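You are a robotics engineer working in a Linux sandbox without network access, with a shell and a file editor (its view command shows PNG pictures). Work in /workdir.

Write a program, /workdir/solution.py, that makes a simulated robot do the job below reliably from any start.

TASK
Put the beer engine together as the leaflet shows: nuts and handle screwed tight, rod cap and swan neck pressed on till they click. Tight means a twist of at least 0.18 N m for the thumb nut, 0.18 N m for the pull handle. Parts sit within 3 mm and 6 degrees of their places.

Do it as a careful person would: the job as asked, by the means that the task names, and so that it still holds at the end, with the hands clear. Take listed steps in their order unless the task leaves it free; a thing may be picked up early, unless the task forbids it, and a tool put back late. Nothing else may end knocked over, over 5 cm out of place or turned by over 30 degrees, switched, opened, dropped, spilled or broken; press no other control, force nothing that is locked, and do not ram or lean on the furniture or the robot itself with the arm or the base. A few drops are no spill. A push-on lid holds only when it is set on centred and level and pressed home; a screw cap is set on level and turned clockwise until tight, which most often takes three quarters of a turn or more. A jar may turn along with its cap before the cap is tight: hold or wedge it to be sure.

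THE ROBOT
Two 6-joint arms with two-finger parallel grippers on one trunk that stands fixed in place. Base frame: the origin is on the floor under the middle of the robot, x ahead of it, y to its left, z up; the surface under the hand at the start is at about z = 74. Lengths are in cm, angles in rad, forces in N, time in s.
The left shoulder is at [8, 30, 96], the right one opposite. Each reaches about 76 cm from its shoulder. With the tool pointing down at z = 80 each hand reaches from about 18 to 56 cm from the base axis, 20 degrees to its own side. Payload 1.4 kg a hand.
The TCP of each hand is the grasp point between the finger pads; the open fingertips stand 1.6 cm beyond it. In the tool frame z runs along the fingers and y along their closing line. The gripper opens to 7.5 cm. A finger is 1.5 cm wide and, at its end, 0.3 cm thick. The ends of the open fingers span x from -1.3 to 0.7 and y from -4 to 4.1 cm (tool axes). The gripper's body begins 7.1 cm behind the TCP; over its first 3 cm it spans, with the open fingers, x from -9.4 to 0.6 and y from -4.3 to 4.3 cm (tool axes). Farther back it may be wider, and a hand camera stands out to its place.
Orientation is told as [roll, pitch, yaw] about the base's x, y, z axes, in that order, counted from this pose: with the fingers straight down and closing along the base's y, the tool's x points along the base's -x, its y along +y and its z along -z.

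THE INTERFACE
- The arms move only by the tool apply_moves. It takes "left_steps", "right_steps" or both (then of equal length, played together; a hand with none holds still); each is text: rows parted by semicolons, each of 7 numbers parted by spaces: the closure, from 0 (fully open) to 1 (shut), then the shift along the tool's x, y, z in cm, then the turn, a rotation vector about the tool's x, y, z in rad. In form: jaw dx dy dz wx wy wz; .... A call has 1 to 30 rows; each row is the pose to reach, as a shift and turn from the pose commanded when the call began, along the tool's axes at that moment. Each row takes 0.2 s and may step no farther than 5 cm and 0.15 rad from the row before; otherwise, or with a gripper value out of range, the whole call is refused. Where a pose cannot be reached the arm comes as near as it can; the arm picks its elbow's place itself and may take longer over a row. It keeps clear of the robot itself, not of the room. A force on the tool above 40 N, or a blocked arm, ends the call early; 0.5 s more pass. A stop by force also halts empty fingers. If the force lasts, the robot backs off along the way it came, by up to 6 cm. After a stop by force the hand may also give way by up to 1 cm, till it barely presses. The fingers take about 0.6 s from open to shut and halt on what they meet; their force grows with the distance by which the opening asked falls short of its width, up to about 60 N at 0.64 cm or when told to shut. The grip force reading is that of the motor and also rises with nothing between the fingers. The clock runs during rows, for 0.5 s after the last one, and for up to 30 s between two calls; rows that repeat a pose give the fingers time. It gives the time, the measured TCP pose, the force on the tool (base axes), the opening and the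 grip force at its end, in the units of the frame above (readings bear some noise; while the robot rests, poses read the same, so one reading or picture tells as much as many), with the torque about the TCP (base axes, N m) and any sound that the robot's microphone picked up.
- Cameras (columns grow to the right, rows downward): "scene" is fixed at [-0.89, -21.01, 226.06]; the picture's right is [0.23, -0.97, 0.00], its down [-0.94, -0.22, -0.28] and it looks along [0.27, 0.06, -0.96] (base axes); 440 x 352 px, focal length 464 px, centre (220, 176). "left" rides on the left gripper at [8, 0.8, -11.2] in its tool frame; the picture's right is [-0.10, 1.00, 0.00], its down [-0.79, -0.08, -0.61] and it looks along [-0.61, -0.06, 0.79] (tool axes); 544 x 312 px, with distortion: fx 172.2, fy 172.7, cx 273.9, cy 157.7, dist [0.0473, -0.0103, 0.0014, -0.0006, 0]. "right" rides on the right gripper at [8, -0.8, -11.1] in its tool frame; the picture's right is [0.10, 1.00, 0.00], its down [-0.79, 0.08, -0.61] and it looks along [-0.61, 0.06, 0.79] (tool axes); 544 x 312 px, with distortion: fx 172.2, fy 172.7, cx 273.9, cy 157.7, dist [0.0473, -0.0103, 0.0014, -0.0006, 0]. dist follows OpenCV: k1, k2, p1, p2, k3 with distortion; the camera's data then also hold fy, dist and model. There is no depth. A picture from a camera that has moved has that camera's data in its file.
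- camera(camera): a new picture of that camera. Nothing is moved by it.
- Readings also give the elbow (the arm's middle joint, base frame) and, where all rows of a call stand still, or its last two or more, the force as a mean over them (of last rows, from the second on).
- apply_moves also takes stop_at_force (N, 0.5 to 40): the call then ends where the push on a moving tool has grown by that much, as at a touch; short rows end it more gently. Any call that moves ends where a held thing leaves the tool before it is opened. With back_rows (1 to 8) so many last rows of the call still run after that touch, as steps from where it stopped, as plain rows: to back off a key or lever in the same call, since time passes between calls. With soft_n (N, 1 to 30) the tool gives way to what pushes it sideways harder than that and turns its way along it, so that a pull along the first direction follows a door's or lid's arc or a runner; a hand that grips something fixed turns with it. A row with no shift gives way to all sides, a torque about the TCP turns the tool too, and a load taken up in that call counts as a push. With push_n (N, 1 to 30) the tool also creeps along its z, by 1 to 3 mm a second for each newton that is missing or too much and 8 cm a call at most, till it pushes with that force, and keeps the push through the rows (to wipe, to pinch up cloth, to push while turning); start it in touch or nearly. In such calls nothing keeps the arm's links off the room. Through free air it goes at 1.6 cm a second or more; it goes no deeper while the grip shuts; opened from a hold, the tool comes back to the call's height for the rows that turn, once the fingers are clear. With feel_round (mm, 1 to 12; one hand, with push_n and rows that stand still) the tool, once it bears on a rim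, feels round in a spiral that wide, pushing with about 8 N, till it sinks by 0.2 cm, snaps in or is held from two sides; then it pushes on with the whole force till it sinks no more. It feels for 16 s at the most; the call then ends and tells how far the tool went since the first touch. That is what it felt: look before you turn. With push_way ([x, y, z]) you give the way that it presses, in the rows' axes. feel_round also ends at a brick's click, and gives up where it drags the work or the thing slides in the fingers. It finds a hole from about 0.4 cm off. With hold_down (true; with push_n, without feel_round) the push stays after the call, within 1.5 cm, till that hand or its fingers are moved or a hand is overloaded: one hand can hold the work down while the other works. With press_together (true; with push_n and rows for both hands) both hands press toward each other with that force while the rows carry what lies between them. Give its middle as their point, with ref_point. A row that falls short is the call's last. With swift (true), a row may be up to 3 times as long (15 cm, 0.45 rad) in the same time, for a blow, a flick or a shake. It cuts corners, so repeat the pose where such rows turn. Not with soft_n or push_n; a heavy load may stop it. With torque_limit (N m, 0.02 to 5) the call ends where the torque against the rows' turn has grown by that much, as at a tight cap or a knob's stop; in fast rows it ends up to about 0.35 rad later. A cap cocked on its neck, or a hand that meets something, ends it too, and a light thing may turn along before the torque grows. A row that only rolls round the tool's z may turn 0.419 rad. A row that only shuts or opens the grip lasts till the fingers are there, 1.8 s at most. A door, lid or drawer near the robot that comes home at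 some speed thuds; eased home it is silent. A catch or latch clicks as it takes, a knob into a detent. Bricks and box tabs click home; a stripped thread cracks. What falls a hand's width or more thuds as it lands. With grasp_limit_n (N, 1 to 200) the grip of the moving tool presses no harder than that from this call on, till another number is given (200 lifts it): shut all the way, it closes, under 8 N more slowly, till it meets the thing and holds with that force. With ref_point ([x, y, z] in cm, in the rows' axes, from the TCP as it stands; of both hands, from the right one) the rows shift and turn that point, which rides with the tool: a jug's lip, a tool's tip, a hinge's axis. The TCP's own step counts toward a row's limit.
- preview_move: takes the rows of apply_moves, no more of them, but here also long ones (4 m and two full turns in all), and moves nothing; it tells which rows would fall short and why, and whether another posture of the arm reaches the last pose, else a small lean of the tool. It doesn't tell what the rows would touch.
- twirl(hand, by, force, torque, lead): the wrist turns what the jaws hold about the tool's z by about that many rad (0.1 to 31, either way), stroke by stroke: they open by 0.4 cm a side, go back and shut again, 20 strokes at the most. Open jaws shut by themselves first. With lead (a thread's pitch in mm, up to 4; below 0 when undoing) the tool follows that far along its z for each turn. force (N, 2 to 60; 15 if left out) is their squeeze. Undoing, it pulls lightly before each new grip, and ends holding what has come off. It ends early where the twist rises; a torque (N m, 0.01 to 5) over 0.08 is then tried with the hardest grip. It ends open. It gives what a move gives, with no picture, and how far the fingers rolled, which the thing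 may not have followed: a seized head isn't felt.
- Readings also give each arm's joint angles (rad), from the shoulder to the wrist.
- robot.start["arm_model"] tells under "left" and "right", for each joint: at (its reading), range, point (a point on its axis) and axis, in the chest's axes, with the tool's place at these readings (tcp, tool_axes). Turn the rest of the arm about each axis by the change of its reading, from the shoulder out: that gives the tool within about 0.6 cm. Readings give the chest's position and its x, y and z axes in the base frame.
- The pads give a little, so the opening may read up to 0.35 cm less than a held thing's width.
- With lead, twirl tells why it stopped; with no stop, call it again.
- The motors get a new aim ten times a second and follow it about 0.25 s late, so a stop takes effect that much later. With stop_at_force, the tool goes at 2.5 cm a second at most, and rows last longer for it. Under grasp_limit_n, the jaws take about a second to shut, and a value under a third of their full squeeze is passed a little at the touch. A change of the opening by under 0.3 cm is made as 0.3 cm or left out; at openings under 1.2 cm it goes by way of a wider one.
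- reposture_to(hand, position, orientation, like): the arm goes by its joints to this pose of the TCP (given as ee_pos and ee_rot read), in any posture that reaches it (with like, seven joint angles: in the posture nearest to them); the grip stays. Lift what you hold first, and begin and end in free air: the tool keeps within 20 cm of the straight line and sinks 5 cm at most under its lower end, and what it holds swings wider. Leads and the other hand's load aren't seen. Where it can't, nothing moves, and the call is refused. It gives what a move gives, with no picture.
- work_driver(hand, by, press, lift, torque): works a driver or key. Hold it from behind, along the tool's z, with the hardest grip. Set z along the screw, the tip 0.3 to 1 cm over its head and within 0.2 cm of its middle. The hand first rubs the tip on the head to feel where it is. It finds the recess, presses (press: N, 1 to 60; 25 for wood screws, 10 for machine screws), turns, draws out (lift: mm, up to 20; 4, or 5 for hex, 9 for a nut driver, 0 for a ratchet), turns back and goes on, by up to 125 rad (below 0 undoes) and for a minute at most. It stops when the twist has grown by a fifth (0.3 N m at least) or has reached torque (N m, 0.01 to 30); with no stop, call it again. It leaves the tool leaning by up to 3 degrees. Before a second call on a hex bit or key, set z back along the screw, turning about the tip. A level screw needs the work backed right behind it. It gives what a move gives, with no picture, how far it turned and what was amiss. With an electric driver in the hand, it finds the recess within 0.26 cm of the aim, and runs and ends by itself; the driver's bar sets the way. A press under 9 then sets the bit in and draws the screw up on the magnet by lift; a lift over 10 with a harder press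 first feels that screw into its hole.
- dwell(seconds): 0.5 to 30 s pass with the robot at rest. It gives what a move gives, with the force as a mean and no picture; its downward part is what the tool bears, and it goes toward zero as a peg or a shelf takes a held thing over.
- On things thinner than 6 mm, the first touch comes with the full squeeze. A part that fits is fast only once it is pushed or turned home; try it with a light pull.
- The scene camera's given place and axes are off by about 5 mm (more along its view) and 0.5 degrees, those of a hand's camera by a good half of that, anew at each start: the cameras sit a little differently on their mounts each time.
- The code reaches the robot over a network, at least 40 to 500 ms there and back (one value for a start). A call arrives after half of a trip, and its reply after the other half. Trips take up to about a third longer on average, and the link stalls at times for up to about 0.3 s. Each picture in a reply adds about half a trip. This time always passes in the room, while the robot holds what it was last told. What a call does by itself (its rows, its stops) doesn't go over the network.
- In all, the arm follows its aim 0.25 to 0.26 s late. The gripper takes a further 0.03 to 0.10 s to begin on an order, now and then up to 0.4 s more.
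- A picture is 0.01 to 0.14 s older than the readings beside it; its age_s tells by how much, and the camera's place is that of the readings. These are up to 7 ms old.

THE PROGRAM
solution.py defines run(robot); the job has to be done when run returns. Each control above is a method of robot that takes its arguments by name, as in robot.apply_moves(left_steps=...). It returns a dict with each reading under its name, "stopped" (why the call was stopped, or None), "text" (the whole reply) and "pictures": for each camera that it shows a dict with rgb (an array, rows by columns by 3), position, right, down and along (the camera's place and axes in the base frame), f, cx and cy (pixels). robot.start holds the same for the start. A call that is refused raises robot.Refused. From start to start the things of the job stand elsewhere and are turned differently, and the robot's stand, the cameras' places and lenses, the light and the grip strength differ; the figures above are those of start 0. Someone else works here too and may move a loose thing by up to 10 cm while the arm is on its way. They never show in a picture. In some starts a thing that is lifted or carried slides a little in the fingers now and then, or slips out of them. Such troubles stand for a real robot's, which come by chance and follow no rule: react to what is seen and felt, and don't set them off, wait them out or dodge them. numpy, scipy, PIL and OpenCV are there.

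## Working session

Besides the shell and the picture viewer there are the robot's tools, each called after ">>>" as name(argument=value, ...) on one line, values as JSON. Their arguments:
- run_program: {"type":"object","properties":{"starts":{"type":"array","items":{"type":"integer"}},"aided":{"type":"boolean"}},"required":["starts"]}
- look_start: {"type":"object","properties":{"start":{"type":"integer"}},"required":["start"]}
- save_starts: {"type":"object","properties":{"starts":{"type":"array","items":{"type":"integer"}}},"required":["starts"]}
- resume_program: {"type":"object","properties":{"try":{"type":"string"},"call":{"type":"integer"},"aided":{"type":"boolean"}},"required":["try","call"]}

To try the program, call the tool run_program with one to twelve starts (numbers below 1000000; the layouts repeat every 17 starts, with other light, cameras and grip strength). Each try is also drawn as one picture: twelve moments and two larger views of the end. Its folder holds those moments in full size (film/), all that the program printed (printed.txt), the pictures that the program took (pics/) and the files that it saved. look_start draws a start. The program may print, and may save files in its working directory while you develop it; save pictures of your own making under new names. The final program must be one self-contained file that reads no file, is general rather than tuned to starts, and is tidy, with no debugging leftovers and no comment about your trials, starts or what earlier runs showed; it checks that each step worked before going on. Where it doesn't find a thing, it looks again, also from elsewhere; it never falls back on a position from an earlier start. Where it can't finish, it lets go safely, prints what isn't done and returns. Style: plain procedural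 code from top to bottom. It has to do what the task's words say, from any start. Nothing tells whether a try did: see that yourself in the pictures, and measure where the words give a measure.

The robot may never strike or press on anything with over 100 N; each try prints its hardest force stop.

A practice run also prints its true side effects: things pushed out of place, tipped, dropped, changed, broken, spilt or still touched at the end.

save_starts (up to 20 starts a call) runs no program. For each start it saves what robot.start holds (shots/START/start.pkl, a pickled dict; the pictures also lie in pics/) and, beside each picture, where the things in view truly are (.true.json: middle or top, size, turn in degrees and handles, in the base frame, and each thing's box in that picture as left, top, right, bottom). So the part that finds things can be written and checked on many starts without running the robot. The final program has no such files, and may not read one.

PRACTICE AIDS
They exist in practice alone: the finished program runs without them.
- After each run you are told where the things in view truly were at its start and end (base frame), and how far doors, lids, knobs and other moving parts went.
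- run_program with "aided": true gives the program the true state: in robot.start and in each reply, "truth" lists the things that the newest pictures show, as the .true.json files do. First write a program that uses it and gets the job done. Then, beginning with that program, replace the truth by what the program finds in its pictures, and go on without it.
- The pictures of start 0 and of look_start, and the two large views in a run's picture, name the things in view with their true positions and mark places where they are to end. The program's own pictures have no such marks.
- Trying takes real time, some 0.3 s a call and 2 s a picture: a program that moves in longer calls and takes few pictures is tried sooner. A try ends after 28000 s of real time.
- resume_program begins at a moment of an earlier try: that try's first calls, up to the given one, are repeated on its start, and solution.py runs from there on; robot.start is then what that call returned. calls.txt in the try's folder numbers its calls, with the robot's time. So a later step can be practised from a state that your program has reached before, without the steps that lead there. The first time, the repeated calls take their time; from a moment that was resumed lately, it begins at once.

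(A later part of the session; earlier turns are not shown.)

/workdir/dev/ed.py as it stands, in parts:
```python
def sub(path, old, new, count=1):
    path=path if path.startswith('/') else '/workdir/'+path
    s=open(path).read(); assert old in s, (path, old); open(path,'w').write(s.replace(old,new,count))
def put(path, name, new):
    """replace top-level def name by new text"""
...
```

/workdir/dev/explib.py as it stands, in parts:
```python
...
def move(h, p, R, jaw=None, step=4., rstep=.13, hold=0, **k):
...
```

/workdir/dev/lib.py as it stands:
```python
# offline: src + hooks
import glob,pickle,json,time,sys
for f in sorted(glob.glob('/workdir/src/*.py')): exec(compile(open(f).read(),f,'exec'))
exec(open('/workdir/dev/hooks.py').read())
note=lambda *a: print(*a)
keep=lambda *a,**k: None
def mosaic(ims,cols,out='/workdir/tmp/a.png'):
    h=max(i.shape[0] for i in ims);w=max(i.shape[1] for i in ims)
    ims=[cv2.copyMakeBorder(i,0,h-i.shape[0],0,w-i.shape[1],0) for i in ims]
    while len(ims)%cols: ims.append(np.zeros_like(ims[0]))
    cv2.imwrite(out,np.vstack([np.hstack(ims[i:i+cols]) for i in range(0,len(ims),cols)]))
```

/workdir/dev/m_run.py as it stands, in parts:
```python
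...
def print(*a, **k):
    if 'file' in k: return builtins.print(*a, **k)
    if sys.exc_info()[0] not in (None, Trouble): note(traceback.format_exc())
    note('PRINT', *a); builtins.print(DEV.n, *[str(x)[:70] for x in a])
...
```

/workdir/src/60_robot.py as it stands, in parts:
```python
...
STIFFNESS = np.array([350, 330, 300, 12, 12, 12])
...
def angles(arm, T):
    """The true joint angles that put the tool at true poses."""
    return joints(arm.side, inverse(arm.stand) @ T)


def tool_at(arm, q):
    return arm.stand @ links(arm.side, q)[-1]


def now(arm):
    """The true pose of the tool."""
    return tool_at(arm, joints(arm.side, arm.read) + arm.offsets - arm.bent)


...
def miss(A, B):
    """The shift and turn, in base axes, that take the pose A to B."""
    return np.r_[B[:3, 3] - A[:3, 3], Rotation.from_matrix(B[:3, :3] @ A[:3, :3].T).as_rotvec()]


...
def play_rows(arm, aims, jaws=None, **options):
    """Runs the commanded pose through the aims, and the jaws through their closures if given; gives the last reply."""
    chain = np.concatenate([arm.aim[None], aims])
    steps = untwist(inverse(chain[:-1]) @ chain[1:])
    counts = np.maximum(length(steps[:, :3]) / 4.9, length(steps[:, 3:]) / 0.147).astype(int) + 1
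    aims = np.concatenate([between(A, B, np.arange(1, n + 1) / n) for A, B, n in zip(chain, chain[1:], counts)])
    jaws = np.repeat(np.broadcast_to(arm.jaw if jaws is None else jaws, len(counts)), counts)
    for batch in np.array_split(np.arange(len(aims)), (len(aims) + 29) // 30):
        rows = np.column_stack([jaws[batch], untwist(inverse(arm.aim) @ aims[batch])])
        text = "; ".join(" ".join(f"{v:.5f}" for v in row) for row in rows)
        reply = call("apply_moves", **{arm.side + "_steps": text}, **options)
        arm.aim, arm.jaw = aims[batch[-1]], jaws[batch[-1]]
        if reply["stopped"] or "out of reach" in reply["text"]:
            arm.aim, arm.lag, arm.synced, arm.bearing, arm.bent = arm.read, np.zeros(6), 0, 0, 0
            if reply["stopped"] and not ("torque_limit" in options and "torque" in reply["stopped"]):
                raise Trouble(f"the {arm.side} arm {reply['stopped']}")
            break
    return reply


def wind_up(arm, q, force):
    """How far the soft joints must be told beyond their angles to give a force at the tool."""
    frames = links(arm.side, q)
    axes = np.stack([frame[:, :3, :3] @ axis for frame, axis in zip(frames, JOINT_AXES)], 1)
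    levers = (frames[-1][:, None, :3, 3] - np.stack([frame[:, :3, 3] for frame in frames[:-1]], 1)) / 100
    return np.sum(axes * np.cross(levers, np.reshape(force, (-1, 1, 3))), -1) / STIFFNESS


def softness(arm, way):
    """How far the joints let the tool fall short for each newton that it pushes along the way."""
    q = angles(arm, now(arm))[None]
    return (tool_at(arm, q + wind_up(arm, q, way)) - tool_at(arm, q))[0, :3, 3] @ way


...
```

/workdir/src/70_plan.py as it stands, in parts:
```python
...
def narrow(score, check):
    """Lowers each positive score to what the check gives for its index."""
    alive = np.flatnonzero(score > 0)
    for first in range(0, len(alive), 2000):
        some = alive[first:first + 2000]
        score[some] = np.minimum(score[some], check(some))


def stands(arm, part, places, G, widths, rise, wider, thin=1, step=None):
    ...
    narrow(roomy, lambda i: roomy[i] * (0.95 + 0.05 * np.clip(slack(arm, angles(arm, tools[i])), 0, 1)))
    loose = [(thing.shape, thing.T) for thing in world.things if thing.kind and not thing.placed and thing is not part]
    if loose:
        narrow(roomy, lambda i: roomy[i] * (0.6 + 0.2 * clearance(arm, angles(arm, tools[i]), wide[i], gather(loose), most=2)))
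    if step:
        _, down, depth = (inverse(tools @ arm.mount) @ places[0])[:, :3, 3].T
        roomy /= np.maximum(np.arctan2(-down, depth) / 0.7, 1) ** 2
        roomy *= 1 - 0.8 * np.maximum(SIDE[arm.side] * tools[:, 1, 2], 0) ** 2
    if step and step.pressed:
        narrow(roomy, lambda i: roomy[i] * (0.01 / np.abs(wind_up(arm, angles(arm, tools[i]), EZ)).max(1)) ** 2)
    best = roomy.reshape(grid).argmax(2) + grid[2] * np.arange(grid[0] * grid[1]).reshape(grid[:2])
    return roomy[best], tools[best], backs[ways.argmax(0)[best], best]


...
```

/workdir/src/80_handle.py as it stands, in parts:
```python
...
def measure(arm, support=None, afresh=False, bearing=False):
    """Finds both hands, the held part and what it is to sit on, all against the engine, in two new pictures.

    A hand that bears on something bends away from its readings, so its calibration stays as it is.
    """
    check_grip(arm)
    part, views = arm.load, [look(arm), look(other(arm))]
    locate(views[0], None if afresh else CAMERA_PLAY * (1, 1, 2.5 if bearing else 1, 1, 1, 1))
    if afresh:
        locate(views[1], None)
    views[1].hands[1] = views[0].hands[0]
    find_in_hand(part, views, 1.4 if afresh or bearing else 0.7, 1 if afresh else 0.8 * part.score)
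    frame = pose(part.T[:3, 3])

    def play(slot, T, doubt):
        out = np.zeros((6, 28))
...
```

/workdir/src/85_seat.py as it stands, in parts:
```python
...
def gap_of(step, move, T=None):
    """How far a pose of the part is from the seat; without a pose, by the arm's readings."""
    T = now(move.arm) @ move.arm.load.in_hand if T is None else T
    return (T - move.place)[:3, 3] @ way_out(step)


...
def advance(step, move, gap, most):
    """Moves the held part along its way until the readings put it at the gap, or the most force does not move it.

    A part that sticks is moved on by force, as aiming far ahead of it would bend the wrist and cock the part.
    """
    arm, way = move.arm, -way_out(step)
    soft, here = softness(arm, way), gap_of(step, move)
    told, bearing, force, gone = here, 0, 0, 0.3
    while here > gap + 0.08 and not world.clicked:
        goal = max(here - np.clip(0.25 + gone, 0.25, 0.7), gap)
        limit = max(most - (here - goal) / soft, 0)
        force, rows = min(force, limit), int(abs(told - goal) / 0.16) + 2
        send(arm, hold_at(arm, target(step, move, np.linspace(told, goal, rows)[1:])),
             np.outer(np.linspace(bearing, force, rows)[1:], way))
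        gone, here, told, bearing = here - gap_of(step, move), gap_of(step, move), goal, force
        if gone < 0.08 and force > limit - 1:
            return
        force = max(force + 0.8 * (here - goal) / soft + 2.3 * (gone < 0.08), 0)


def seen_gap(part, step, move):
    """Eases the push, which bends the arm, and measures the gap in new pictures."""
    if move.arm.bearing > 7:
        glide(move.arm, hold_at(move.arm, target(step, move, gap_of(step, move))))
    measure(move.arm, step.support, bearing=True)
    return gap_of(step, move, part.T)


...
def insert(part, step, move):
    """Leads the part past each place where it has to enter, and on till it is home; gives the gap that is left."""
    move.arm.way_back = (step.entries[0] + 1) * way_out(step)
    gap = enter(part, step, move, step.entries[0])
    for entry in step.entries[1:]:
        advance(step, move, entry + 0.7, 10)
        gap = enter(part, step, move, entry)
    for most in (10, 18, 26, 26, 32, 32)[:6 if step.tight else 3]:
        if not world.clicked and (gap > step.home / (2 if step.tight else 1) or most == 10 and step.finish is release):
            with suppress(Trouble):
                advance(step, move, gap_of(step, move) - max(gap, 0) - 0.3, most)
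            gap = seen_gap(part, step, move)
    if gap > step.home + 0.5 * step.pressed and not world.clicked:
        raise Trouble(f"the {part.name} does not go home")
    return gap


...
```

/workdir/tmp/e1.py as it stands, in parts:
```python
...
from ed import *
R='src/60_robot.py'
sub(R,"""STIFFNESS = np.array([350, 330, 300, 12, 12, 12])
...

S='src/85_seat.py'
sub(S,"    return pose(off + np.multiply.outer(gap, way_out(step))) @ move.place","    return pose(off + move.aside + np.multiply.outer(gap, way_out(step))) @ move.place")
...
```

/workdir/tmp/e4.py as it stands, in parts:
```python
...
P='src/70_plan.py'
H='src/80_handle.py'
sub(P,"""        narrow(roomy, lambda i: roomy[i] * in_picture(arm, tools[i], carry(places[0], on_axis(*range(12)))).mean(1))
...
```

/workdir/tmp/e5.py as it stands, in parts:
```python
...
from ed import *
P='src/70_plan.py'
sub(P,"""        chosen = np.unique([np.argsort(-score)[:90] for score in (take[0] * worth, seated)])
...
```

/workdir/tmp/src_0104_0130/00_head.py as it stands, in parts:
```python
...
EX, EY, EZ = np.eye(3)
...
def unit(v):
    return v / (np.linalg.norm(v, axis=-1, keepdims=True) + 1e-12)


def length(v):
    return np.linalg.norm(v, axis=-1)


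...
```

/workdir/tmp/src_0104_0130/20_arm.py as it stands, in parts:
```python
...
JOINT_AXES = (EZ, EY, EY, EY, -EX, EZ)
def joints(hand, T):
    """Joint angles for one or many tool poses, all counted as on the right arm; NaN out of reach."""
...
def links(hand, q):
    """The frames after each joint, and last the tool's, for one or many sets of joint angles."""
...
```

```bash
cd /workdir && ls runs | tail -5; python3 dev/lg.py 49:33 186 300 all | cut -c1-170
```

```text
047_start32
047_start33
048_start21
048_start24
049_start33
== 049_start33
187 INHAND piston [.04 .02 -.2] [-. 1.3 -.2]
187 m [.34 -.5 10.87] z[-.7 1.9] yaw99.8 sc [.53 .62 .2 .49 .56 .46] e-t [.38 -.46 .07] tt 1 z [84.7, 96.9] | sup [-.03 .07 2.56] z[. .] yaw0.0
188  . r 5 at [.12 -.91 19.] F [0 0 1] w .9 
190 m [.01 -.1 10.17] z[-.3 .7] yaw99.9 sc [.48 .59 .17 .48 .67 .48] e-t [.35 -.37 .07] tt 1 z [84.0, 96.1] | sup [-.04 .08 2.56] z[.1 .1] yaw-.0
191  . r 5 at [.11 -.88 19.07] F [1 0 1] w .9 
193 m [-.02 -.04 10.17] z[-.1 .2] yaw99.9 sc [.5 .6 .19 .48 .7 .5] e-t [.36 -.37 .07] tt 1 z [84.0, 96.2] | sup [-.04 .07 2.57] z[.1 .1] yaw-.0
194  . r 5 at [.2 -.79 19.05] F [-1 0 0] w .9 
196 m [-.14 .03 10.19] z[.2 -.2] yaw100.2 sc [.51 .6 .18 .49 .64 .48] e-t [.29 -.47 .09] tt 1 z [84.0, 96.2] | sup [-.04 .07 2.58] z[.1 .2] yaw-.0
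197  . r 4 at [.2 -.75 18.59] F [-1 0 2] w .9 
198  . r 3 at [.19 -.64 18.53] F [-5 -2 6] w .9 
199  . r 2 at [.01 -.62 18.68] F [3 0 7] w .9 
200  . r 2 at [.1 -.54 18.73] F [-2 -1 5] w .9 
202 m [.04 .08 9.76] z[-. .3] yaw100.2 sc [.53 .57 .18 .48 .51 .42] e-t [.29 -.42 .06] tt 0 z [83.6, 95.7] | sup [-.06 .06 2.54] z[.1 .2] yaw-.0
203  . r 5 at [.19 -.68 18.48] F [-4 -1 4] w .9 
204  . r 2 at [.21 -.63 18.46] F [-2 0 6] w .9 
205  . r 2 at [.04 -.59 18.64] F [1 -1 5] w .9 
206  . r 2 at [.09 -.49 18.71] F [-1 1 6] w .9 
207  . r 1 at [-.02 -.59 18.69] F [2 0 10] w .9 
208  . r 1 at [.12 -.51 18.76] F [1 1 11] w .9 
209  . r 1 at [.09 -.54 18.79] F [4 1 12] w .9 
210  . r 3 at [.28 -.61 18.86] F [-4 -2 -2] w .9 
212 m [.11 .02 9.99] z[.2 1.] yaw100.2 sc [.55 .58 .07 .48 .69 .47] e-t [.3 -.42 .09] tt 1 z [83.8, 95.9] | sup [-.02 -.04 2.51] z[.1 .2] yaw0.0
213  . r 6 at [.01 -.87 19.] F [0 0 -1] w .9 
215 m [.07 -.02 10.16] z[.1 .5] yaw100.3 sc [.54 .6 .12 .48 .65 .41] e-t [.31 -.36 .06] tt 0 z [84.0, 96.1] | sup [. -.06 2.51] z[.1 .2] yaw-.0
216  . r 5 at [.14 -.83 19.1] F [0 0 0] w .9 
218 m [.03 -.04 10.26] z[. .4] yaw100.1 sc [.51 .6 .14 .48 .66 .35] e-t [.37 -.43 .06] tt 0 z [84.2, 96.2] | sup [-.01 -.08 2.5] z[.1 .2] yaw-.0
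219  . r 4 at [.14 -.87 18.5] F [-2 -1 1] w .9 
220  . r 4 at [.04 -.67 18.41] F [-4 -2 3] w .9 
221  . r 1 at [.1 -.59 18.51] F [-1 -1 6] w .9 
222  . r 2 at [.17 -.53 18.63] F [0 0 7] w .9 
224 m [.02 .36 9.72] z[-.1 -.7] yaw99.6 sc [.47 .6 .13 .49 .38 .36] e-t [.46 -.49 .12] tt 1 z [83.5, 95.7] | sup [-.05 .04 2.53] z[.2 .2] yaw-.0
225  . r 5 at [.17 -.52 18.43] F [-2 -1 4] w .9 
226  . r 1 at [.12 -.5 18.44] F [-5 -1 3] w .9 
227  . r 2 at [.11 -.48 18.55] F [-2 -1 2] w .9 
228  . r 1 at [.26 -.43 18.61] F [2 1 7] w .9 
229  . r 1 at [.28 -.48 18.66] F [6 2 6] w .9 
230  . r 1 at [.19 -.52 18.74] F [5 2 10] w .9 
231  . r 1 at [.19 -.59 18.72] F [3 0 11] w .9 
232  . r 3 at [.11 -.6 18.5] F [-5 -3 -2] w .9 
234 m [.02 .12 9.74] z[-.4 .3] yaw99.9 sc [.48 .55 .19 .48 .59 .37] e-t [.33 -.47 .14] tt 1 z [83.6, 95.7] | sup [-.05 .08 2.52] z[.2 .3] yaw-.0
235  . r 4 at [. -.35 18.4] F [1 0 1] w .9 
236  . r 1 at [.03 -.33 18.46] F [1 0 2] w .9 
237  . r 1 at [.19 -.35 18.59] F [4 2 2] w .9 
238  . r 1 at [.11 -.4 18.55] F [-1 -1 7] w .9 
239  . r 1 at [.17 -.4 18.5] F [1 2 9] w .9 
240  . r 1 at [.05 -.4 18.51] F [0 -1 12] w .9 
241  . r 1 at [.11 -.37 18.48] F [2 0 15] w .9 
242  . r 1 at [.19 -.44 18.13] F [3 2 16] w .9 
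243  . r 2 at [.18 -.48 18.04] F [3 1 16] w .9 
244  . r 1 at [.01 -.65 17.9] F [2 1 14] w .9 
245  . r 3 at [-.01 -.61 17.77] F [-6 -2 -1] w .9 
247 m [-.03 .07 9.02] z[-.7 .8] yaw99.7 sc [.48 .58 .17 .48 .53 .47] e-t [.33 -.39 .12] tt 1 z [82.8, 95.0] | sup [-.06 .08 2.55] z[.1 .4] yaw0.0
248  . r 4 at [.06 -.4 17.68] F [-3 -1 3] w .9 
249  . r 1 at [.14 -.34 17.72] F [-1 0 3] w .9 
250  . r 1 at [.07 -.35 17.84] F [2 0 3] w .9 
251  . r 1 at [.07 -.4 17.89] F [4 2 5] w .9 
252  . r 1 at [.17 -.42 17.82] F [1 0 7] w .9 
253  . r 2 at [.12 -.48 17.74] F [-1 0 -4] w .9 
255 m [.01 . 8.88] z[-.6 1.7] yaw99.6 sc [.49 .56 .27 .48 .54 .45] e-t [.26 -.43 .08] tt 2 z [82.7, 94.9] | sup [-.05 .04 2.57] z[.1 .4] yaw0.0
256  . r 4 at [.08 -.31 17.56] F [-3 -2 3] w .9 
257  . r 2 at [.08 -.29 17.7] F [1 0 5] w .9 
258  . r 2 at [.1 -.32 17.83] F [4 1 4] w .9 
259  . r 1 at [.19 -.29 17.77] F [0 2 7] w .9 
260  . r 1 at [-.03 -.33 17.79] F [2 0 10] w .9 
261  . r 1 at [.03 -.48 17.8] F [5 1 12] w .9 
262  . r 1 at [.21 -.67 17.56] F [4 1 14] w .9 
263  . r 4 at [.18 -.66 16.92] F [1 0 15] w .9 
264  . r 6 at [.27 -.69 16.29] F [3 1 15] w .9 
265  . r 4 at [.27 -.69 15.51] F [2 0 15] w .9 
266  . r 5 at [.16 -.71 14.68] F [1 1 16] w .9 
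267  . r 6 at [.26 -.74 13.89] F [2 1 16] w .9 
268  . r 5 at [.25 -.71 13.13] F [0 0 16] w .9 
269  . r 5 at [.24 -.74 12.58] F [-6 -2 22] w .9 
270  . r 2 at [.27 -.75 12.44] F [-6 -1 21] w .9 
271  . r 1 at [.18 -.74 12.52] F [-5 -2 22] w .9 
272  . r 3 at [.18 -.12 12.66] F [-5 -2 1] w .9 
274 m [-.02 .07 3.98] z[-.9 3.7] yaw99.4 sc [.54 .54 .23 .47 .56 .18] e-t [.33 -.37 -.04] tt 4 z [77.8, 90.2] | sup [-.05 .07 2.57] z[.1 .4] yaw0.0
275  . r 4 at [.07 -.17 12.5] F [-4 -2 3] w .9 
276  . r 2 at [.05 -.21 12.63] F [0 0 2] w .9 
277  . r 2 at [.17 -.18 12.73] F [3 1 4] w .9 
278  . r 1 at [.1 -.27 12.67] F [6 1 8] w .9 
279  . r 1 at [.02 -.31 12.77] F [7 1 8] w .9 
280  . r 2 at [.06 -.56 12.61] F [11 3 12] w .9 
281  . r 3 at [.21 -.49 12.5] F [3 1 17] w .9 
282  . r 1 at [.19 -.52 12.55] F [9 3 18] w .9 
283  . r 1 at [.12 -.55 12.71] F [17 5 16] w .9 
284  . r 1 at [.1 -.54 12.76] F [21 6 19] w .9 
285  . r 1 at [.08 .11 14.27] F [1 0 6] w .9 
286  . r 10 at [.18 -.77 14.56] F [8 3 1] w .9 
287  . r 5 at [-.22 .3 25.88] F [2 1 -4] w .9 
289 m [-1.51 3.66 18.03] z[8.1 -18.3] yaw98.9 sc [. .61 . .52 .1 .07] e-t [.22 -.83 .05] tt 21 z [90.9, 104.3] | sup [-.07 .06 2.51] z[.1 .4] yaw0.0
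290  . r 6 at [1.63 -4.07 36.59] F [-2 1 -1] w .9 
291  . r 24 at [2.14 -5.18 37.6] F [1 0 -3] w .9 
292  . r 24 at [2.53 -6.59 37.07] F [2 1 -2] w .9 
293  . r 24 at [3.17 -8.22 36.76] F [2 1 -1] w .9 
294  . r 9 at [3.11 -7.81 35.9] F [-2 0 -3] w .9 
295  . r 6 at [2.94 -7.44 35.37] F [-2 0 -2] w .9 
296  . r 4 at [2.87 -7.27 34.71] F [-1 0 -1] w .9 
297  . r 5 at [2.72 -7.11 34.07] F [0 0 -1] w .9 
298  . r 4 at [2.76 -6.87 33.46] F [-1 0 0] w .9 
299  . r 4 at [2.51 -6.76 32.82] F [0 0 0] w .9 
300  . r 4 at [2.53 -6.5 32.24] F [-1 0 1] w .9 
```

```bash
cd /workdir && ls runs/049_start33; sed -n 283,288p runs/049_start33/calls.txt | cut -c1-300; grep -rh "joints allow" runs/0[0-3]*/log.txt runs/*/printed.txt 2>/dev/null | sed 's/.*\(.\{90\}joints allow.\{0,120\}\).*/\1/' | sed 's/[0-9.-]\+/N/g' | sort | uniq -c | sort -rn | head -5; sed -n 120,200p dev/hooks.py | cut -c1-220
```

```text
calls.txt
ck
film
film.png
log.txt
moves.txt
pics
printed.txt
snaps
solution.py
283 474.3 s apply_moves
284 475.5 s apply_moves
285 477.1 s apply_moves
286 480.0 s apply_moves
287 481.8 s apply_moves
288 482.2 s camera
      4 left joints allow a turn about the tool's z of: [N, N]
      1 r]   N l N  at [N N  N] F [N N  N] M [N N N] w N N  left joints allow a turn about the tool's z of: [N, N]
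      1 r N  at [  N N  N ] F [N N  N] M [N  N  N] w N N  right joints allow a turn about the tool's z of: [N, N]
      1 l N  at [ N N  N] F [N  N  N ] M [N N N] w N N  left joints allow a turn about the tool's z of: [N, N]
      1 _torque', 'right_width', 'right_finger_force', 'right_joint angles', 'right_elbow', "left joints allow a turn about the tool's z of", 'chest position', 'chest axes', 'truth', 'pictures']) dict_keys([])
    if n not in KINDS: return pose((c[0],c[1],74))@R
    k=KINDS[n]
    if n=='pivot pin': R=R@SIDEWAYS
    elif t['tilt']>20: R=R@spin(EY,-t['tilt']*DEG)
    return pose(c)@R@pose(-k.middle)

def things_of(truth):
    out=[]
    for t in truth:
        k=KINDS.get(t['name'])
        out.append(new_thing(t['name'],k.shape if k else {'peg board':PEG_BOARD,'parts block':PARTS_BLOCK}.get(t['name']) or shape([],unseen=box(-t['size'][0]/2,t['size'][0]/2,-t['size'][1]/2,t['size'][1]/2,0,t['size'][2
        sunk={'swan neck':1.8,'pull handle':1.4}.get(t['name'],0)
        if sunk: out[-1].lift=(sunk+2.5)*EZ; out[-1].lean=.025
    return out

def wrap_fn(name, after):
    if name not in globals(): return
    f = globals()[name]
    def g(*a, **k):
        r = f(*a, **k); after(r, *a, **k); return r
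    globals()[name] = g

def _sight(r, view, part, *a, **k):
    note('sight', part.name, f'score {r.score:.2f}', r.counts, 'x', r.x.round(1), 'stand', (view.arm.stand @ inverse(view.arm.base))[:3, 3], truth_of(part))
    snap('sight ' + part.name, [view], centre_of(part)[:3, 3], max(2.5, .7 * part.kind.span.max()), [part])
    keep('v sight ' + part.name, views=[view], part=part)
wrap_fn('sight', _sight)
wrap_fn('sight_engine', lambda r, view: note('engine seen', view.arm.side, None if r is None else six(inverse(view.T) @ r)))

def _load(r, part, views, *a):
    view = views[0]
    if len(views) > 1: return
    note('load', part.name, f'score {r.score:.2f}', r.counts, 'x', r.x, truth_of(part))
    snap('load ' + part.name, [view], centre_of(part)[:3, 3], max(2.5, .7 * part.kind.span.max()), [part])
    keep('v load ' + part.name, views=[view], part=part)
wrap_fn('find_in_hand', _load)

def _measure(r, arm, support=None, *a, **k):
    part = arm.load
    if k.get('afresh') and hasattr(DEV, 'G'): note('INHAND', part.name, six(pose((part.in_hand @ pose(part.kind.middle))[:3, 3] - (inverse(DEV.G) @ pose(part.kind.middle))[:3, 3], (part.in_hand @ DEV.G)[:3, :3])))
    note('measure', part.name, eng(part.T), 'scores', r.scores, r.counts, 'x', np.abs(r.x[:24]).reshape(4, 6).max(1).round(1), truth_of(part), ('| sup ' + eng(support.T)) if support else '')
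    snap('measure ' + part.name, r.views, part.T[:3, 3], max(4, .55 * part.kind.span[:2].max()), [part, BASE, support])
    keep('v measure ' + part.name, views=r.views, part=part, support=support)
wrap_fn('measure', _measure)

def _plan(m, part, *a, **k):
    T = inverse(world.engine) @ m.place @ m.G; DEV.G = m.G
    note('PLAN', part.name, m.arm.side, f'score {m.score:.2f} final {m.final} width {m.width} tilt {np.degrees(np.arccos(np.clip(-T[2,2],-1,1))):.0f} az {np.degrees(np.arctan2(-T[0,2],T[1,2])):.0f} G', m.G[:3, 3])
wrap_fn('plan_move', _plan)

def _seat(r, part):
    note('CHECK', part.name, eng(part.T), 'scores', r.scores, truth_of(part))
    snap('check ' + part.name, r.views, centre_of(part)[:3, 3], max(4, .6 * part.kind.span.max()), [part, BASE])
    keep('v check ' + part.name, views=r.views, part=part)
wrap_fn('check_seat', _seat)

_play = play_rows
def play_rows(arm, aims, jaws=None, **o):
    before = arm.aim; r = _play(arm, aims, jaws, **o)
    with open('moves.txt', 'a') as f:
        print(DEV.n, int(arm.side == 'right'), int(arm.load is not None), len(aims), *np.r_[joints(arm.side, np.concatenate([before[None], aims])[-2]), joints(arm.side, arm.aim), joints(arm.side, arm.read), arm.force, ar
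    return r
```

```bash
cd /workdir && cat > tmp/desync.py <<'E'
exec(open("dev/lib.py").read())
import glob
rows=[]
for f in sorted(glob.glob('runs/04[789]_*/moves.txt')):
    M=np.array([[float(x) for x in l.split()[:28]] for l in open(f)])
    for m in M:
        arm=SimpleNamespace(side=['left','right'][int(m[1])])
        aim,read,F,Tq=m[10:16],m[16:22],m[22:25],m[25:28]
        if np.isnan(aim).any() or np.isnan(read).any(): continue
        r=aim-read+wind_up(arm,read[None],F)[0]
        A,B=links(arm.side,np.array([aim+wind_up(arm,read[None],F)[0],read]))[-1]
        rows.append((f.split('/')[1],int(m[0]),r,length(A[:3,3]-B[:3,3]),(aim-read),F))
R=np.array([np.abs(r[2]) for r in rows]); D=np.array([r[3] for r in rows])
print(len(R)); print(np.percentile(R,[50,90,99,99.8],axis=0).round(3)); print(np.percentile(D,[50,90,99,99.8]))
last=None;n=0
for r in rows:
    if np.abs(r[2][3:]).max()>0.13:
        if last and last[0]==r[0] and r[1]-last[1]<4: n+=1; last=r; continue
        print(r[0],r[1],r[2].round(2),round(r[3],1),r[4][3:].round(2),r[5].round()); last=r
W=np.array([np.abs(r[4][3:]).max() for r in rows]); 
for r in rows:
    if np.abs(r[4][3:]).max()>0.37: print('W',r[0],r[1],r[2][3:].round(2),r[4][3:].round(2),r[5].round())
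E
OMP_NUM_THREADS=1 python3 tmp/desync.py | head -70
```

```text
10922
[[0.   0.   0.01 0.04 0.01 0.01]
 [0.01 0.01 0.02 0.11 0.03 0.02]
 [0.01 0.09 0.14 0.46 0.08 0.03]
 [0.03 0.35 0.43 0.53 0.37 0.05]]
[ 1.23  3.09  8.78 10.74]
047_start17 60 [-0.   -0.   -0.02 -0.18 -0.02 -0.02] 5.0 [ 0. -0. -0.] [ 9. -1.  0.]
047_start17 90 [-0.01  0.    0.01  0.15 -0.05 -0.04] 4.0 [-0.01 -0.   -0.  ] [-7. -6.  1.]
047_start17 104 [-0.    0.03 -0.04  0.17 -0.03 -0.03] 3.4 [0.02 0.01 0.01] [-8. -5.  2.]
047_start17 122 [-0.    0.01 -0.01  0.14 -0.05 -0.02] 3.6 [ 0.01 -0.01  0.  ] [-7.  4.  0.]
047_start17 183 [ 0.    0.01 -0.    0.14  0.01  0.02] 3.5 [ 0.  0. -0.] [-7.  1. -1.]
047_start17 201 [-0.    0.   -0.02 -0.13 -0.03 -0.03] 3.8 [ 0.01  0.   -0.  ] [ 8. -4. -1.]
047_start17 333 [ 0.   -0.01 -0.   -0.18  0.    0.01] 5.1 [-0.02  0.01  0.  ] [4. 2. 8.]
047_start17 339 [-0.    0.01  0.01  0.13 -0.   -0.  ] 4.1 [-0.01  0.    0.01] [-7. -3. -2.]
047_start17 366 [-0.   -0.01  0.01 -0.13  0.01  0.  ] 3.5 [-0.03  0.    0.  ] [1. 1. 9.]
047_start17 381 [ 0.   -0.01  0.   -0.21  0.03  0.03] 5.3 [-0.01 -0.    0.  ] [10.  5. -0.]
047_start17 397 [ 0.   -0.01  0.01 -0.21  0.03  0.03] 5.2 [-0.01 -0.   -0.  ] [9. 5. 0.]
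047_start17 410 [-0.    0.02 -0.02  0.16 -0.02 -0.02] 3.8 [ 0.02 -0.    0.01] [-6. -3. -2.]
047_start17 414 [-0.    0.01  0.    0.2  -0.04 -0.02] 5.3 [ 0.01 -0.01  0.01] [-8. -5. -2.]
047_start17 502 [-0.    0.01 -0.01  0.13  0.03  0.01] 3.3 [ 0.01  0.   -0.01] [-6. -1. -0.]
047_start17 550 [-0.    0.    0.    0.16 -0.02 -0.02] 4.1 [ 0.   -0.    0.01] [-8. -4. -0.]
047_start17 554 [0.   0.   0.01 0.14 0.01 0.02] 4.0 [ 0.   -0.    0.01] [-7. -2. -0.]
047_start17 568 [-0.    0.    0.01  0.14 -0.    0.01] 3.7 [ 0. -0. -0.] [-7. -3. -0.]
047_start17 575 [-0.01  0.    0.02  0.14 -0.02 -0.01] 4.3 [-0.01 -0.    0.  ] [-8.  2. -2.]
047_start17 912 [ 0.    0.01  0.01  0.14 -0.02 -0.  ] 4.1 [-0.2  -0.03  0.  ] [-17.  -3.  -1.]
047_start17 1011 [ 0.    0.03 -0.04  0.14 -0.01 -0.02] 3.0 [ 0.02 -0.    0.  ] [-4. -4.  0.]
047_start17 1097 [-0.01  0.02 -0.01  0.15 -0.02 -0.02] 3.8 [-0.    0.01  0.01] [-8.  3.  0.]
047_start17 1217 [-0.   -0.    0.01 -0.14  0.01  0.02] 3.1 [-0.01 -0.01  0.01] [ 6. -2.  3.]
047_start17 1232 [ 0.    0.    0.01  0.14 -0.    0.01] 3.8 [-0.03  0.    0.  ] [-6. -1. -6.]
047_start17 1243 [ 0.    0.03 -0.03  0.16 -0.01 -0.01] 2.8 [ 0.04 -0.    0.01] [-6. -3. -3.]
047_start17 1260 [-0.    0.02 -0.02  0.15 -0.03 -0.02] 2.9 [ 0.01 -0.01  0.01] [-6. -5. -3.]
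047_start17 1272 [ 0.    0.01 -0.    0.15 -0.03 -0.01] 3.4 [ 0.01 -0.01  0.01] [-5. -3. -5.]
047_start17 1278 [ 0.    0.01  0.    0.15 -0.04 -0.02] 3.5 [ 0.   -0.01  0.  ] [-6. -4. -4.]
047_start17 1283 [ 0.   -0.   -0.   -0.16 -0.04 -0.01] 4.2 [-0.   -0.02  0.  ] [ 6. -0.  5.]
047_start19 16 [ 0.   -0.02  0.03 -0.16  0.01 -0.01] 3.4 [-0.03  0.   -0.  ] [6. 0. 3.]
047_start19 244 [ 0.   -0.   -0.   -0.14 -0.   -0.  ] 3.4 [-0.01 -0.    0.  ] [ 7. -2. -0.]
047_start19 252 [0.   0.01 0.   0.14 0.01 0.01] 3.6 [ 0. -0.  0.] [-6.  3. -2.]
047_start19 257 [-0.    0.    0.    0.16 -0.01  0.  ] 4.1 [ 0. -0.  0.] [-8.  1. -2.]
047_start19 271 [0.   0.01 0.01 0.16 0.02 0.02] 4.3 [-0.    0.    0.01] [-7.  3. -2.]
047_start19 294 [-0.   -0.01  0.01 -0.2  -0.01 -0.02] 5.1 [-0.01 -0.    0.  ] [ 9. -3.  0.]
047_start19 303 [-0.   -0.01  0.   -0.14  0.   -0.01] 3.5 [-0.01  0.    0.  ] [ 5. -2.  7.]
047_start19 314 [-0.   -0.01  0.01 -0.15 -0.01 -0.02] 3.7 [-0.02  0.    0.  ] [ 5. -3.  6.]
047_start19 324 [-0.    0.    0.01  0.17 -0.01 -0.01] 4.7 [-0.01  0.    0.01] [-8.  1. -3.]
047_start19 358 [-0.    0.    0.01  0.15 -0.01 -0.01] 4.2 [-0.01  0.    0.  ] [-8.  1. -0.]
047_start19 505 [0.   0.   0.02 0.18 0.01 0.05] 5.0 [-0.01 -0.    0.02] [-9.  3. -0.]
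047_start19 625 [-0.   -0.01  0.02 -0.14  0.01  0.01] 3.0 [-0.04 -0.01 -0.01] [4. 4. 0.]
047_start19 631 [-0.   -0.01  0.01 -0.21  0.02  0.02] 4.9 [-0.04 -0.01 -0.01] [ 6.  7. -0.]
047_start19 639 [-0.   -0.02  0.03 -0.17  0.02  0.  ] 3.6 [-0.02  0.02 -0.01] [2. 5. 8.]
047_start19 644 [-0.01 -0.    0.02  0.16 -0.02 -0.04] 4.8 [-0.04  0.   -0.02] [-8. -8. -0.]
047_start19 649 [-0.   -0.01  0.01 -0.19  0.02  0.01] 4.5 [-0.02 -0.01 -0.01] [6. 7. 1.]
047_start20 36 [-0.   -0.   -0.01 -0.18  0.01 -0.02] 4.6 [-0. -0. -0.] [ 8. -1.  4.]
047_start20 45 [ 0.01 -0.   -0.   -0.16  0.03  0.03] 4.3 [ 0.   -0.    0.01] [4. 7. 2.]
047_start20 117 [-0.01  0.01 -0.01  0.18 -0.06 -0.04] 4.2 [ 0.01 -0.    0.  ] [-10.   1.   1.]
047_start20 267 [-0.   -0.   -0.01 -0.13  0.06  0.03] 3.8 [-0.    0.    0.01] [ 7.  7. -2.]
047_start20 299 [ 0.    0.01 -0.01  0.17  0.03  0.02] 4.2 [ 0.  0. -0.] [-8.  4. -1.]
047_start20 305 [0.   0.01 0.   0.18 0.03 0.02] 4.9 [-0. -0. -0.] [-10.   5.  -1.]
047_start20 323 [ 0.    0.    0.01  0.15 -0.01  0.  ] 4.3 [-0.   -0.01  0.  ] [-9.  3. -0.]
047_start20 330 [-0.   -0.   -0.01 -0.13 -0.02 -0.  ] 3.7 [-0.   -0.01  0.  ] [ 8. -4. -1.]
047_start20 347 [ 0.    0.   -0.02 -0.14 -0.01  0.  ] 4.0 [ 0.01 -0.01  0.01] [ 9. -3. -1.]
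047_start20 361 [ 0.    0.01 -0.    0.16  0.03  0.02] 4.2 [ 0.01  0.   -0.  ] [-8.  4. -1.]
047_start20 376 [ 0.    0.01 -0.    0.13  0.05  0.02] 3.5 [0.01 0.   0.  ] [-9. -1.  0.]
047_start20 463 [-0.01  0.    0.01  0.15 -0.03 -0.03] 4.0 [ 0. -0. -0.] [-8.  1. -1.]
047_start20 471 [ 0.   -0.   -0.01 -0.17  0.03  0.03] 4.7 [-0. -0. -0.] [ 9. -2.  1.]
047_start20 480 [-0.    0.    0.    0.14 -0.03 -0.02] 3.6 [ 0. -0. -0.] [-8.  2.  0.]
047_start20 487 [ 0.    0.01 -0.01  0.13  0.03  0.01] 3.1 [ 0.02  0.   -0.01] [-6.  4.  0.]
047_start20 496 [-0.   -0.   -0.01 -0.15  0.01  0.01] 3.9 [ 0.    0.   -0.01] [ 8. -4.  0.]
047_start20 506 [-0.    0.    0.01  0.14  0.    0.02] 3.7 [ 0.   -0.01  0.01] [-7.  3. -0.]
047_start20 543 [ 0.    0.02 -0.02  0.21  0.06  0.02] 4.8 [ 0.02  0.   -0.  ] [-10.   6.  -0.]
047_start20 549 [-0.    0.01 -0.    0.16  0.05  0.02] 4.1 [ 0.    0.01 -0.  ] [-8.  5. -0.]
047_start20 555 [-0.    0.01 -0.    0.17  0.04  0.02] 4.3 [ 0.01  0.   -0.  ] [-9.  4. -1.]Traceback (most recent call last):
  File "/workdir/tmp/desync.py", line 19, in <module>
    print(r[0],r[1],r[2].round(2),round(r[3],1),r[4][3:].round(2),r[5].round()); last=r
    ~~~~~^^^^^^^^^^^^^^^^^^^^^^^^^^^^^^^^^^^^^^^^^^^^^^^^^^^^^^^^^^^^^^^^^^^^^^
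BrokenPipeError: [Errno 32] Broken pipe
```

```bash
cd /workdir && cat > tmp/desync.py <<'E'
exec(open("dev/lib.py").read())
import glob
rows=[]
for f in sorted(glob.glob('runs/04[789]_*/moves.txt')):
    M=np.array([[float(x) for x in l.split()[:28]] for l in open(f)])
    M=M[~np.isnan(M[:,10:22]).any(1)]
    for s in (0,1):
        m=M[M[:,1]==s]
        if not len(m): continue
        arm=SimpleNamespace(side=['left','right'][s])
        aim,read,F,Tq=m[:,10:16],m[:,16:22],m[:,22:25],m[:,25:28]
        frames=links(arm.side,read)
        axes=np.stack([fr[:,:3,:3]@ax for fr,ax in zip(frames,JOINT_AXES)],1)
        w=wind_up(arm,read,F)+np.sum(axes*Tq[:,None],-1)/STIFFNESS
        for i in range(len(m)): rows.append((f.split('/')[1],int(m[i,0]),(aim-read+w)[i],(aim-read)[i],F[i],w[i],m[i,2]))
R=np.array([r[2] for r in rows]); D=np.array([r[3] for r in rows]); W=np.array([r[5] for r in rows])
print(len(R)); print(np.percentile(np.abs(R),[50,90,95,98],axis=0).round(4)*1000)
ok=np.abs(R).max(1)<0.08
print([np.polyfit(-W[ok,j],D[ok,j],1).round(3).tolist() for j in range(6)])
last=None;out=[]
for r in rows:
    if np.abs(r[2]).max()>0.07:
        if last and last[0]==r[0] and 0<r[1]-last[1]<8: out[-1][-1]+=1; last=r; continue
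        out.append([r[0],r[1],r[2].round(2),r[3][3:].round(2),r[4].round(),1]); last=r
for o in out[:30]: print(*o)
print(len(out))
big=[r for r in rows if np.abs(r[3][3:]).max()>0.36 and np.abs(r[2]).max()<0.07]
print(sorted([round(float(np.abs(r[3][3:]).max()),2) for r in big]))
E
OMP_NUM_THREADS=1 python3 tmp/desync.py | head -50
```

```text
10922
[[  1.8   4.    6.3  40.6  10.    5.7]
 [  5.8  12.5  21.8 106.8  29.   16.6]
 [  7.8  17.7  31.3 134.   36.4  21. ]
 [ 11.5  29.   53.1 170.   46.7  27. ]]
[[0.317, -0.0], [0.859, 0.001], [0.39, -0.0], [0.522, 0.005], [0.529, -0.001], [0.371, 0.001]]
047_start17 16 [ 0.    0.    0.    0.1   0.   -0.01] [ 0.   -0.    0.01] [-4. -2. -3.] 1
047_start17 38 [-0.   -0.01  0.01  0.08 -0.02 -0.  ] [-0. -0.  0.] [-4.  2. -1.] 1
047_start17 60 [-0.   -0.   -0.02 -0.17 -0.02 -0.02] [ 0. -0. -0.] [ 9. -1.  0.] 2
047_start17 122 [-0.    0.01 -0.01  0.14 -0.05 -0.01] [ 0.01 -0.01  0.  ] [-7.  4.  0.] 1
047_start17 133 [ 0.   -0.   -0.02 -0.08  0.03  0.02] [0.05 0.01 0.  ] [ 5. -3.  5.] 1
047_start17 157 [ 0.    0.    0.    0.08 -0.02 -0.01] [ 0.   -0.01  0.  ] [-4. -1. -2.] 2
047_start17 183 [ 0.    0.01 -0.    0.14  0.01  0.02] [ 0.  0. -0.] [-7.  1. -1.] 3
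047_start17 197 [-0.    0.    0.    0.11 -0.    0.  ] [ 0.    0.   -0.01] [-6. -0.  0.] 2
047_start17 575 [-0.01  0.    0.02  0.14 -0.02 -0.01] [-0.01 -0.    0.  ] [-8.  2. -2.] 1
047_start17 602 [-0.   -0.    0.01 -0.12 -0.03 -0.01] [-0.02 -0.01  0.  ] [ 5. -5.  0.] 1
047_start17 611 [-0.   -0.01  0.02 -0.1  -0.01 -0.  ] [-0.03 -0.01  0.  ] [ 3. -3.  1.] 1
047_start17 627 [-0.   -0.    0.02  0.1   0.03  0.02] [-0.02 -0.    0.01] [-7.  7.  0.] 6
047_start17 850 [-0.   -0.01  0.02 -0.1   0.01  0.02] [-0.02 -0.    0.01] [ 4. -2.  1.] 1
047_start17 1016 [-0.    0.01 -0.01 -0.12 -0.    0.02] [-0.01  0.    0.01] [ 3. -4. -0.] 2
047_start17 1045 [-0.    0.01 -0.01 -0.03  0.07  0.01] [-0.01  0.03  0.01] [ 4. -4. -2.] 3
047_start17 1070 [-0.    0.02 -0.03  0.11 -0.02 -0.01] [ 0.01 -0.01  0.01] [-5.  1. -1.] 1
047_start17 1085 [-0.    0.01 -0.02 -0.08  0.02  0.02] [-0.   -0.    0.01] [ 5. -2.  1.] 11
047_start17 1217 [-0.   -0.    0.01 -0.13  0.01  0.01] [-0.01 -0.01  0.01] [ 6. -2.  3.] 1
047_start17 19 [-0.   -0.    0.01  0.08  0.01 -0.  ] [-0.  0. -0.] [-4.  1. -2.] 2
047_start17 45 [-0.   -0.01  0.03  0.12  0.01 -0.  ] [-0.02  0.01  0.  ] [-7. -1. -3.] 2
047_start17 90 [-0.01 -0.    0.01  0.15 -0.04 -0.04] [-0.01 -0.   -0.  ] [-7. -6.  1.] 1
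047_start17 104 [-0.    0.03 -0.04  0.17 -0.03 -0.02] [0.02 0.01 0.01] [-8. -5.  2.] 2
047_start17 252 [-0.    0.   -0.01 -0.08 -0.03 -0.01] [-0. -0.  0.] [ 3.  4. -0.] 2
047_start17 285 [-0.    0.01  0.01  0.1  -0.02 -0.01] [-0.01  0.   -0.  ] [-6. -3.  0.] 1
047_start17 303 [-0.    0.01 -0.    0.12  0.   -0.01] [ 0.  0. -0.] [-6. -2. -2.] 5
047_start17 332 [ 0.   -0.    0.   -0.12  0.01  0.01] [-0.01 -0.   -0.  ] [ 6.  2. -1.] 4
047_start17 353 [0.   0.   0.   0.1  0.02 0.02] [-0.   -0.01  0.  ] [-6. -2.  1.] 1
047_start17 366 [-0.   -0.01  0.01 -0.12  0.01  0.  ] [-0.03  0.    0.  ] [1. 1. 9.] 42
047_start17 442 [0.   0.01 0.01 0.08 0.   0.01] [-0.  0. -0.] [-3. -1. -2.] 1
047_start17 456 [ 0.   -0.   -0.01 -0.07  0.01 -0.01] [ 0.04 -0.02 -0.  ] [ 3.  1. 10.] 1
613
[0.36, 0.37, 0.38, 0.38, 0.39, 0.4]
```

```bash
cd /workdir && cat > tmp/desync2.py <<'E'
exec(open("dev/lib.py").read())
import glob
for f in sorted(glob.glob('runs/04[0-9]_*/moves.txt')):
    M=np.array([[float(x) for x in l.split()[:28]] for l in open(f)])
    M=M[~np.isnan(M[:,10:22]).any(1)]
    d=M[:,10:16]-M[:,16:22]; big=np.abs(d[:,3:]).max(1)>0.37
    idx=[i for i in np.flatnonzero(big) if not big[max(i-3,0):i].all()][:5]
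    for i in idx:
        m=M[i]; side=['left','right'][int(m[1])]
        A,B=links(side,np.array([m[10:16],m[16:22]]))[-1]; e=miss(A,B)
        print(f.split('/')[1],int(m[0]),d[i].round(2),round(length(e[:3]),1),round(length(e[3:]),2),m[22:25].round())
E
OMP_NUM_THREADS=1 python3 tmp/desync2.py | tail -45
```

```text
047_start29 1105 [-0.01  0.05  0.01  0.38 -0.1  -0.  ] 10.0 0.46 [ 2. -1. 31.]
047_start33 255 [ 0.    0.04  0.02  0.38  0.   -0.  ] 12.2 0.44 [-2. -1. 27.]
047_start33 326 [0.   0.03 0.04 0.37 0.04 0.02] 12.0 0.44 [-7. -2. 24.]
047_start33 327 [-0.    0.03  0.04  0.39  0.04  0.02] 12.4 0.46 [-2.  0. 25.]
049_start33 284 [ 0.    0.02  0.03  0.4   0.   -0.01] 12.1 0.45 [21.  6. 19.]
049_start33 285 [ 0.    0.03  0.04  0.5   0.   -0.01] 15.3 0.57 [1. 0. 6.]
049_start33 286 [ 0.    0.03  0.01  0.52  0.   -0.02] 14.9 0.57 [8. 3. 1.]
```

```bash
cd /workdir && cat > tmp/e.py <<'E'
exec(open('dev/ed.py').read())
sub('src/60_robot.py','''        if reply["stopped"] or "out of reach" in reply["text"]:
''','''        if reply["stopped"] or "out of reach" in reply["text"] or gave_out(arm):
''')
sub('src/60_robot.py','''def softness(arm, way):
    """How far the joints let the tool fall short for each newton that it pushes along the way."""
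    q = angles(arm, now(arm))[None]
    return (tool_at(arm, q + wind_up(arm, q, way)) - tool_at(arm, q))[0, :3, 3] @ way
''','''def gave_out(arm):
    """Whether the wrist is far from its aim with no force to explain it. The robot has then dropped that aim."""
    told, q = joints(arm.side, np.stack([arm.aim, arm.read]))
    return (np.abs(told - q) - np.abs(wind_up(arm, q[None], arm.force)) > 0.25).any()


def softness(arm, way):
    """How far the joints let the tool fall short for each newton that it pushes along the way, and the most they stand."""
    q = angles(arm, now(arm))[None]
    give = wind_up(arm, q, way)
    return (tool_at(arm, q + give) - tool_at(arm, q))[0, :3, 3] @ way, 0.37 / np.abs(give).max()
''')
sub('src/85_seat.py','''    soft, here = softness(arm, way), gap_of(step, move)
    told, bearing, force, gone = here, 0, 0, 0.3
''','''    (soft, strength), here = softness(arm, way), gap_of(step, move)
    told, bearing, force, gone = here, arm.bearing, arm.bearing, 0.3
''')
sub('src/85_seat.py','limit = max(most - (here - goal) / soft, 0)','limit = max(min(most, strength) - (here - goal) / soft, 0)')
put('src/85_seat.py','seen_gap','''
def seen_gap(part, step, move):
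    """Measures the gap in new pictures, as the readings miss how the arm bends and the part slides under a push."""
    measure(move.arm, step.support, bearing=True)
    return gap_of(step, move, part.T)
''')
sub('src/85_seat.py','gap > step.home / (2 if step.tight else 1)','gap > step.home * (0.65 if step.tight else 1)')
sub('src/80_handle.py','CAMERA_PLAY * (1, 1, 2.5 if bearing else 1, 1, 1, 1))','CAMERA_PLAY * (1, 1, 2.5 if bearing else 1, 1, 1, 1) * (1 + arm.bearing / 20))')
sub('src/70_plan.py','''    if step and step.pressed:
        narrow(roomy, lambda i: roomy[i] * (0.01 / np.abs(wind_up(arm, angles(arm, tools[i]), EZ)).max(1)) ** 2)
''','''    if step and (step.pressed or step.tight):
        narrow(roomy, lambda i: roomy[i] / np.abs(wind_up(arm, angles(arm, tools[i]), 100 * unit(rise))).max(1, initial=0.6) ** 2)
''')
E
python3 tmp/e.py; cat dev/feas.py; sed -n '/^def best_move/,/^def detours/p' src/70_plan.py
```

```text
# feas.py layouts(comma|all) steps(comma|all)
exec(open('/workdir/dev/lib.py').read())
note=lambda *a: None
def setup(L):
    s=pickle.load(open(f'/workdir/shots/{L}/start.pkl','rb'))
    world.arms=[new_arm(side,s) for side in ('left','right')]
    world.engine=pose((*BOSS[L],74))@spin(EZ,-90*DEG)
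    tr={}
    for c in ('scene','left','right'):
        d=json.load(open(f'/workdir/shots/{L}/pics/000_{c}.true.json')); d=d['things'] if isinstance(d,dict) else d
        for t in d: tr[t['name'],tuple(t['centre'])]=t
    world.things=things_of(list(tr.values()))
def brief(m):
    T=inverse(world.engine)@m.place@m.G
    return f"{m.arm.side[0]}{m.score:.2f}t{np.degrees(np.arccos(np.clip(-T[2,2],-1,1))):.0f}"+(f"a{np.degrees(np.arctan2(-T[0,2],T[1,2])):.0f}w{m.width}" if VERB else '')
if __name__=='__main__':
  Ls=range(17) if sys.argv[1]=='all' else map(int,sys.argv[1].split(',')); Ks=range(15) if sys.argv[2]=='all' else list(map(int,sys.argv[2].split(','))); VERB=len(Ks)<6
  for L in Ls:
    setup(L); out=[]; t0=time.time()
    for k,step in enumerate(STEPS):
        part=[t for t in world.things if t.name==step.name and not t.placed][0]
        if k in Ks:
            txt=[]
            try:
                for n in range(4):
                    m=plan_move(part,step); txt.append(brief(m))
                    if m.final: break
                    part.T=m.place; part.lift=2.5*EZ
            except Trouble: txt.append('NONE')
            out.append(f'{k}:'+'>'.join(txt))
        part.placed=True; part.T=world.engine@step.seat
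    print(L,' '.join(out),f'{time.time()-t0:.0f}s',flush=True)
  import resource; print('rss',resource.getrusage(0).ru_maxrss//1000)
def best_move(part, step, swivel):
    """The next move of a part toward its seat: straight there, or to a spot where it can be gripped anew.

    The hand comes to the part askew by the swivel, and the part turns into line as the jaws shut.
    """
    options, values = [], {}
    for arm in world.arms:
        G, widths, worth = grips(part.kind, arm)
        for failed in part.failures:
            worth = worth * (1 - 0.6 * (failed.arm is arm) * np.exp(-(pace(G, failed.G) / 6) ** 2))
        askew = inverse(part.T) @ turned(part.T @ G, pose((part.T @ G @ shift(z=0.7))[:, :3, 3]), swivel)
        take = [column[0] for column in stands(arm, part, part.T[None], askew, widths, part.lift, 1.4)]
        outward = pose(1.5 * unit((part.T - arm.home)[:3, 3] + 24 * EX) * (1, 1, 0))
        take[0] *= np.where(slack(arm, angles(arm, outward @ pose(part.lift) @ take[1])) > 0, 1, 0.4) * (1 - 1.5 * abs(swivel))
        score, tools, backs = seat_stands(arm, part, step, G, widths)
        values[arm.side] = take, (score * worth).max(0), worth
        score = score * worth * take[0]
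        best = np.unravel_index(score.argmax(), score.shape)
        options.append((score[best], arm, best[1], tools[best], backs[best], True))
    ideal = max(seated.max() for _, seated, _ in values.values())
    if max(option[0] for option in options) < 0.35 * ideal:
        options += detours(part, values)
    score, arm, grip, tool, back, final = max(options, key=lambda option: option[0])
    take, (G, widths, _) = values[arm.side][0], grips(part.kind, arm)
    return SimpleNamespace(arm=arm, width=widths[grip], take=take[1][grip], approach=take[2][grip], easy=take[0][grip] > 0.5,
                           place=tool @ inverse(G[grip]), G=G[grip], back=back, final=final, score=score)


def plan_move(part, step):
    """The best next move of a part. One that is hard to get at and lies loose may be taken askew."""
    moves = [best_move(part, step, 0)]
    for swivel in (0.15, 0.27, 0.38):
        if not any(move.easy for move in moves) and len(part.kind.spins) <= 2 and length(part.lift) < 2.6:
            moves += [best_move(part, step, swivel), best_move(part, step, -swivel)]
    move = max(moves, key=lambda move: move.score)
    if move.score <= 0:
        raise Trouble(f"no grip brings the {part.name} to its place")
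    return move


def detours(part, values):
```

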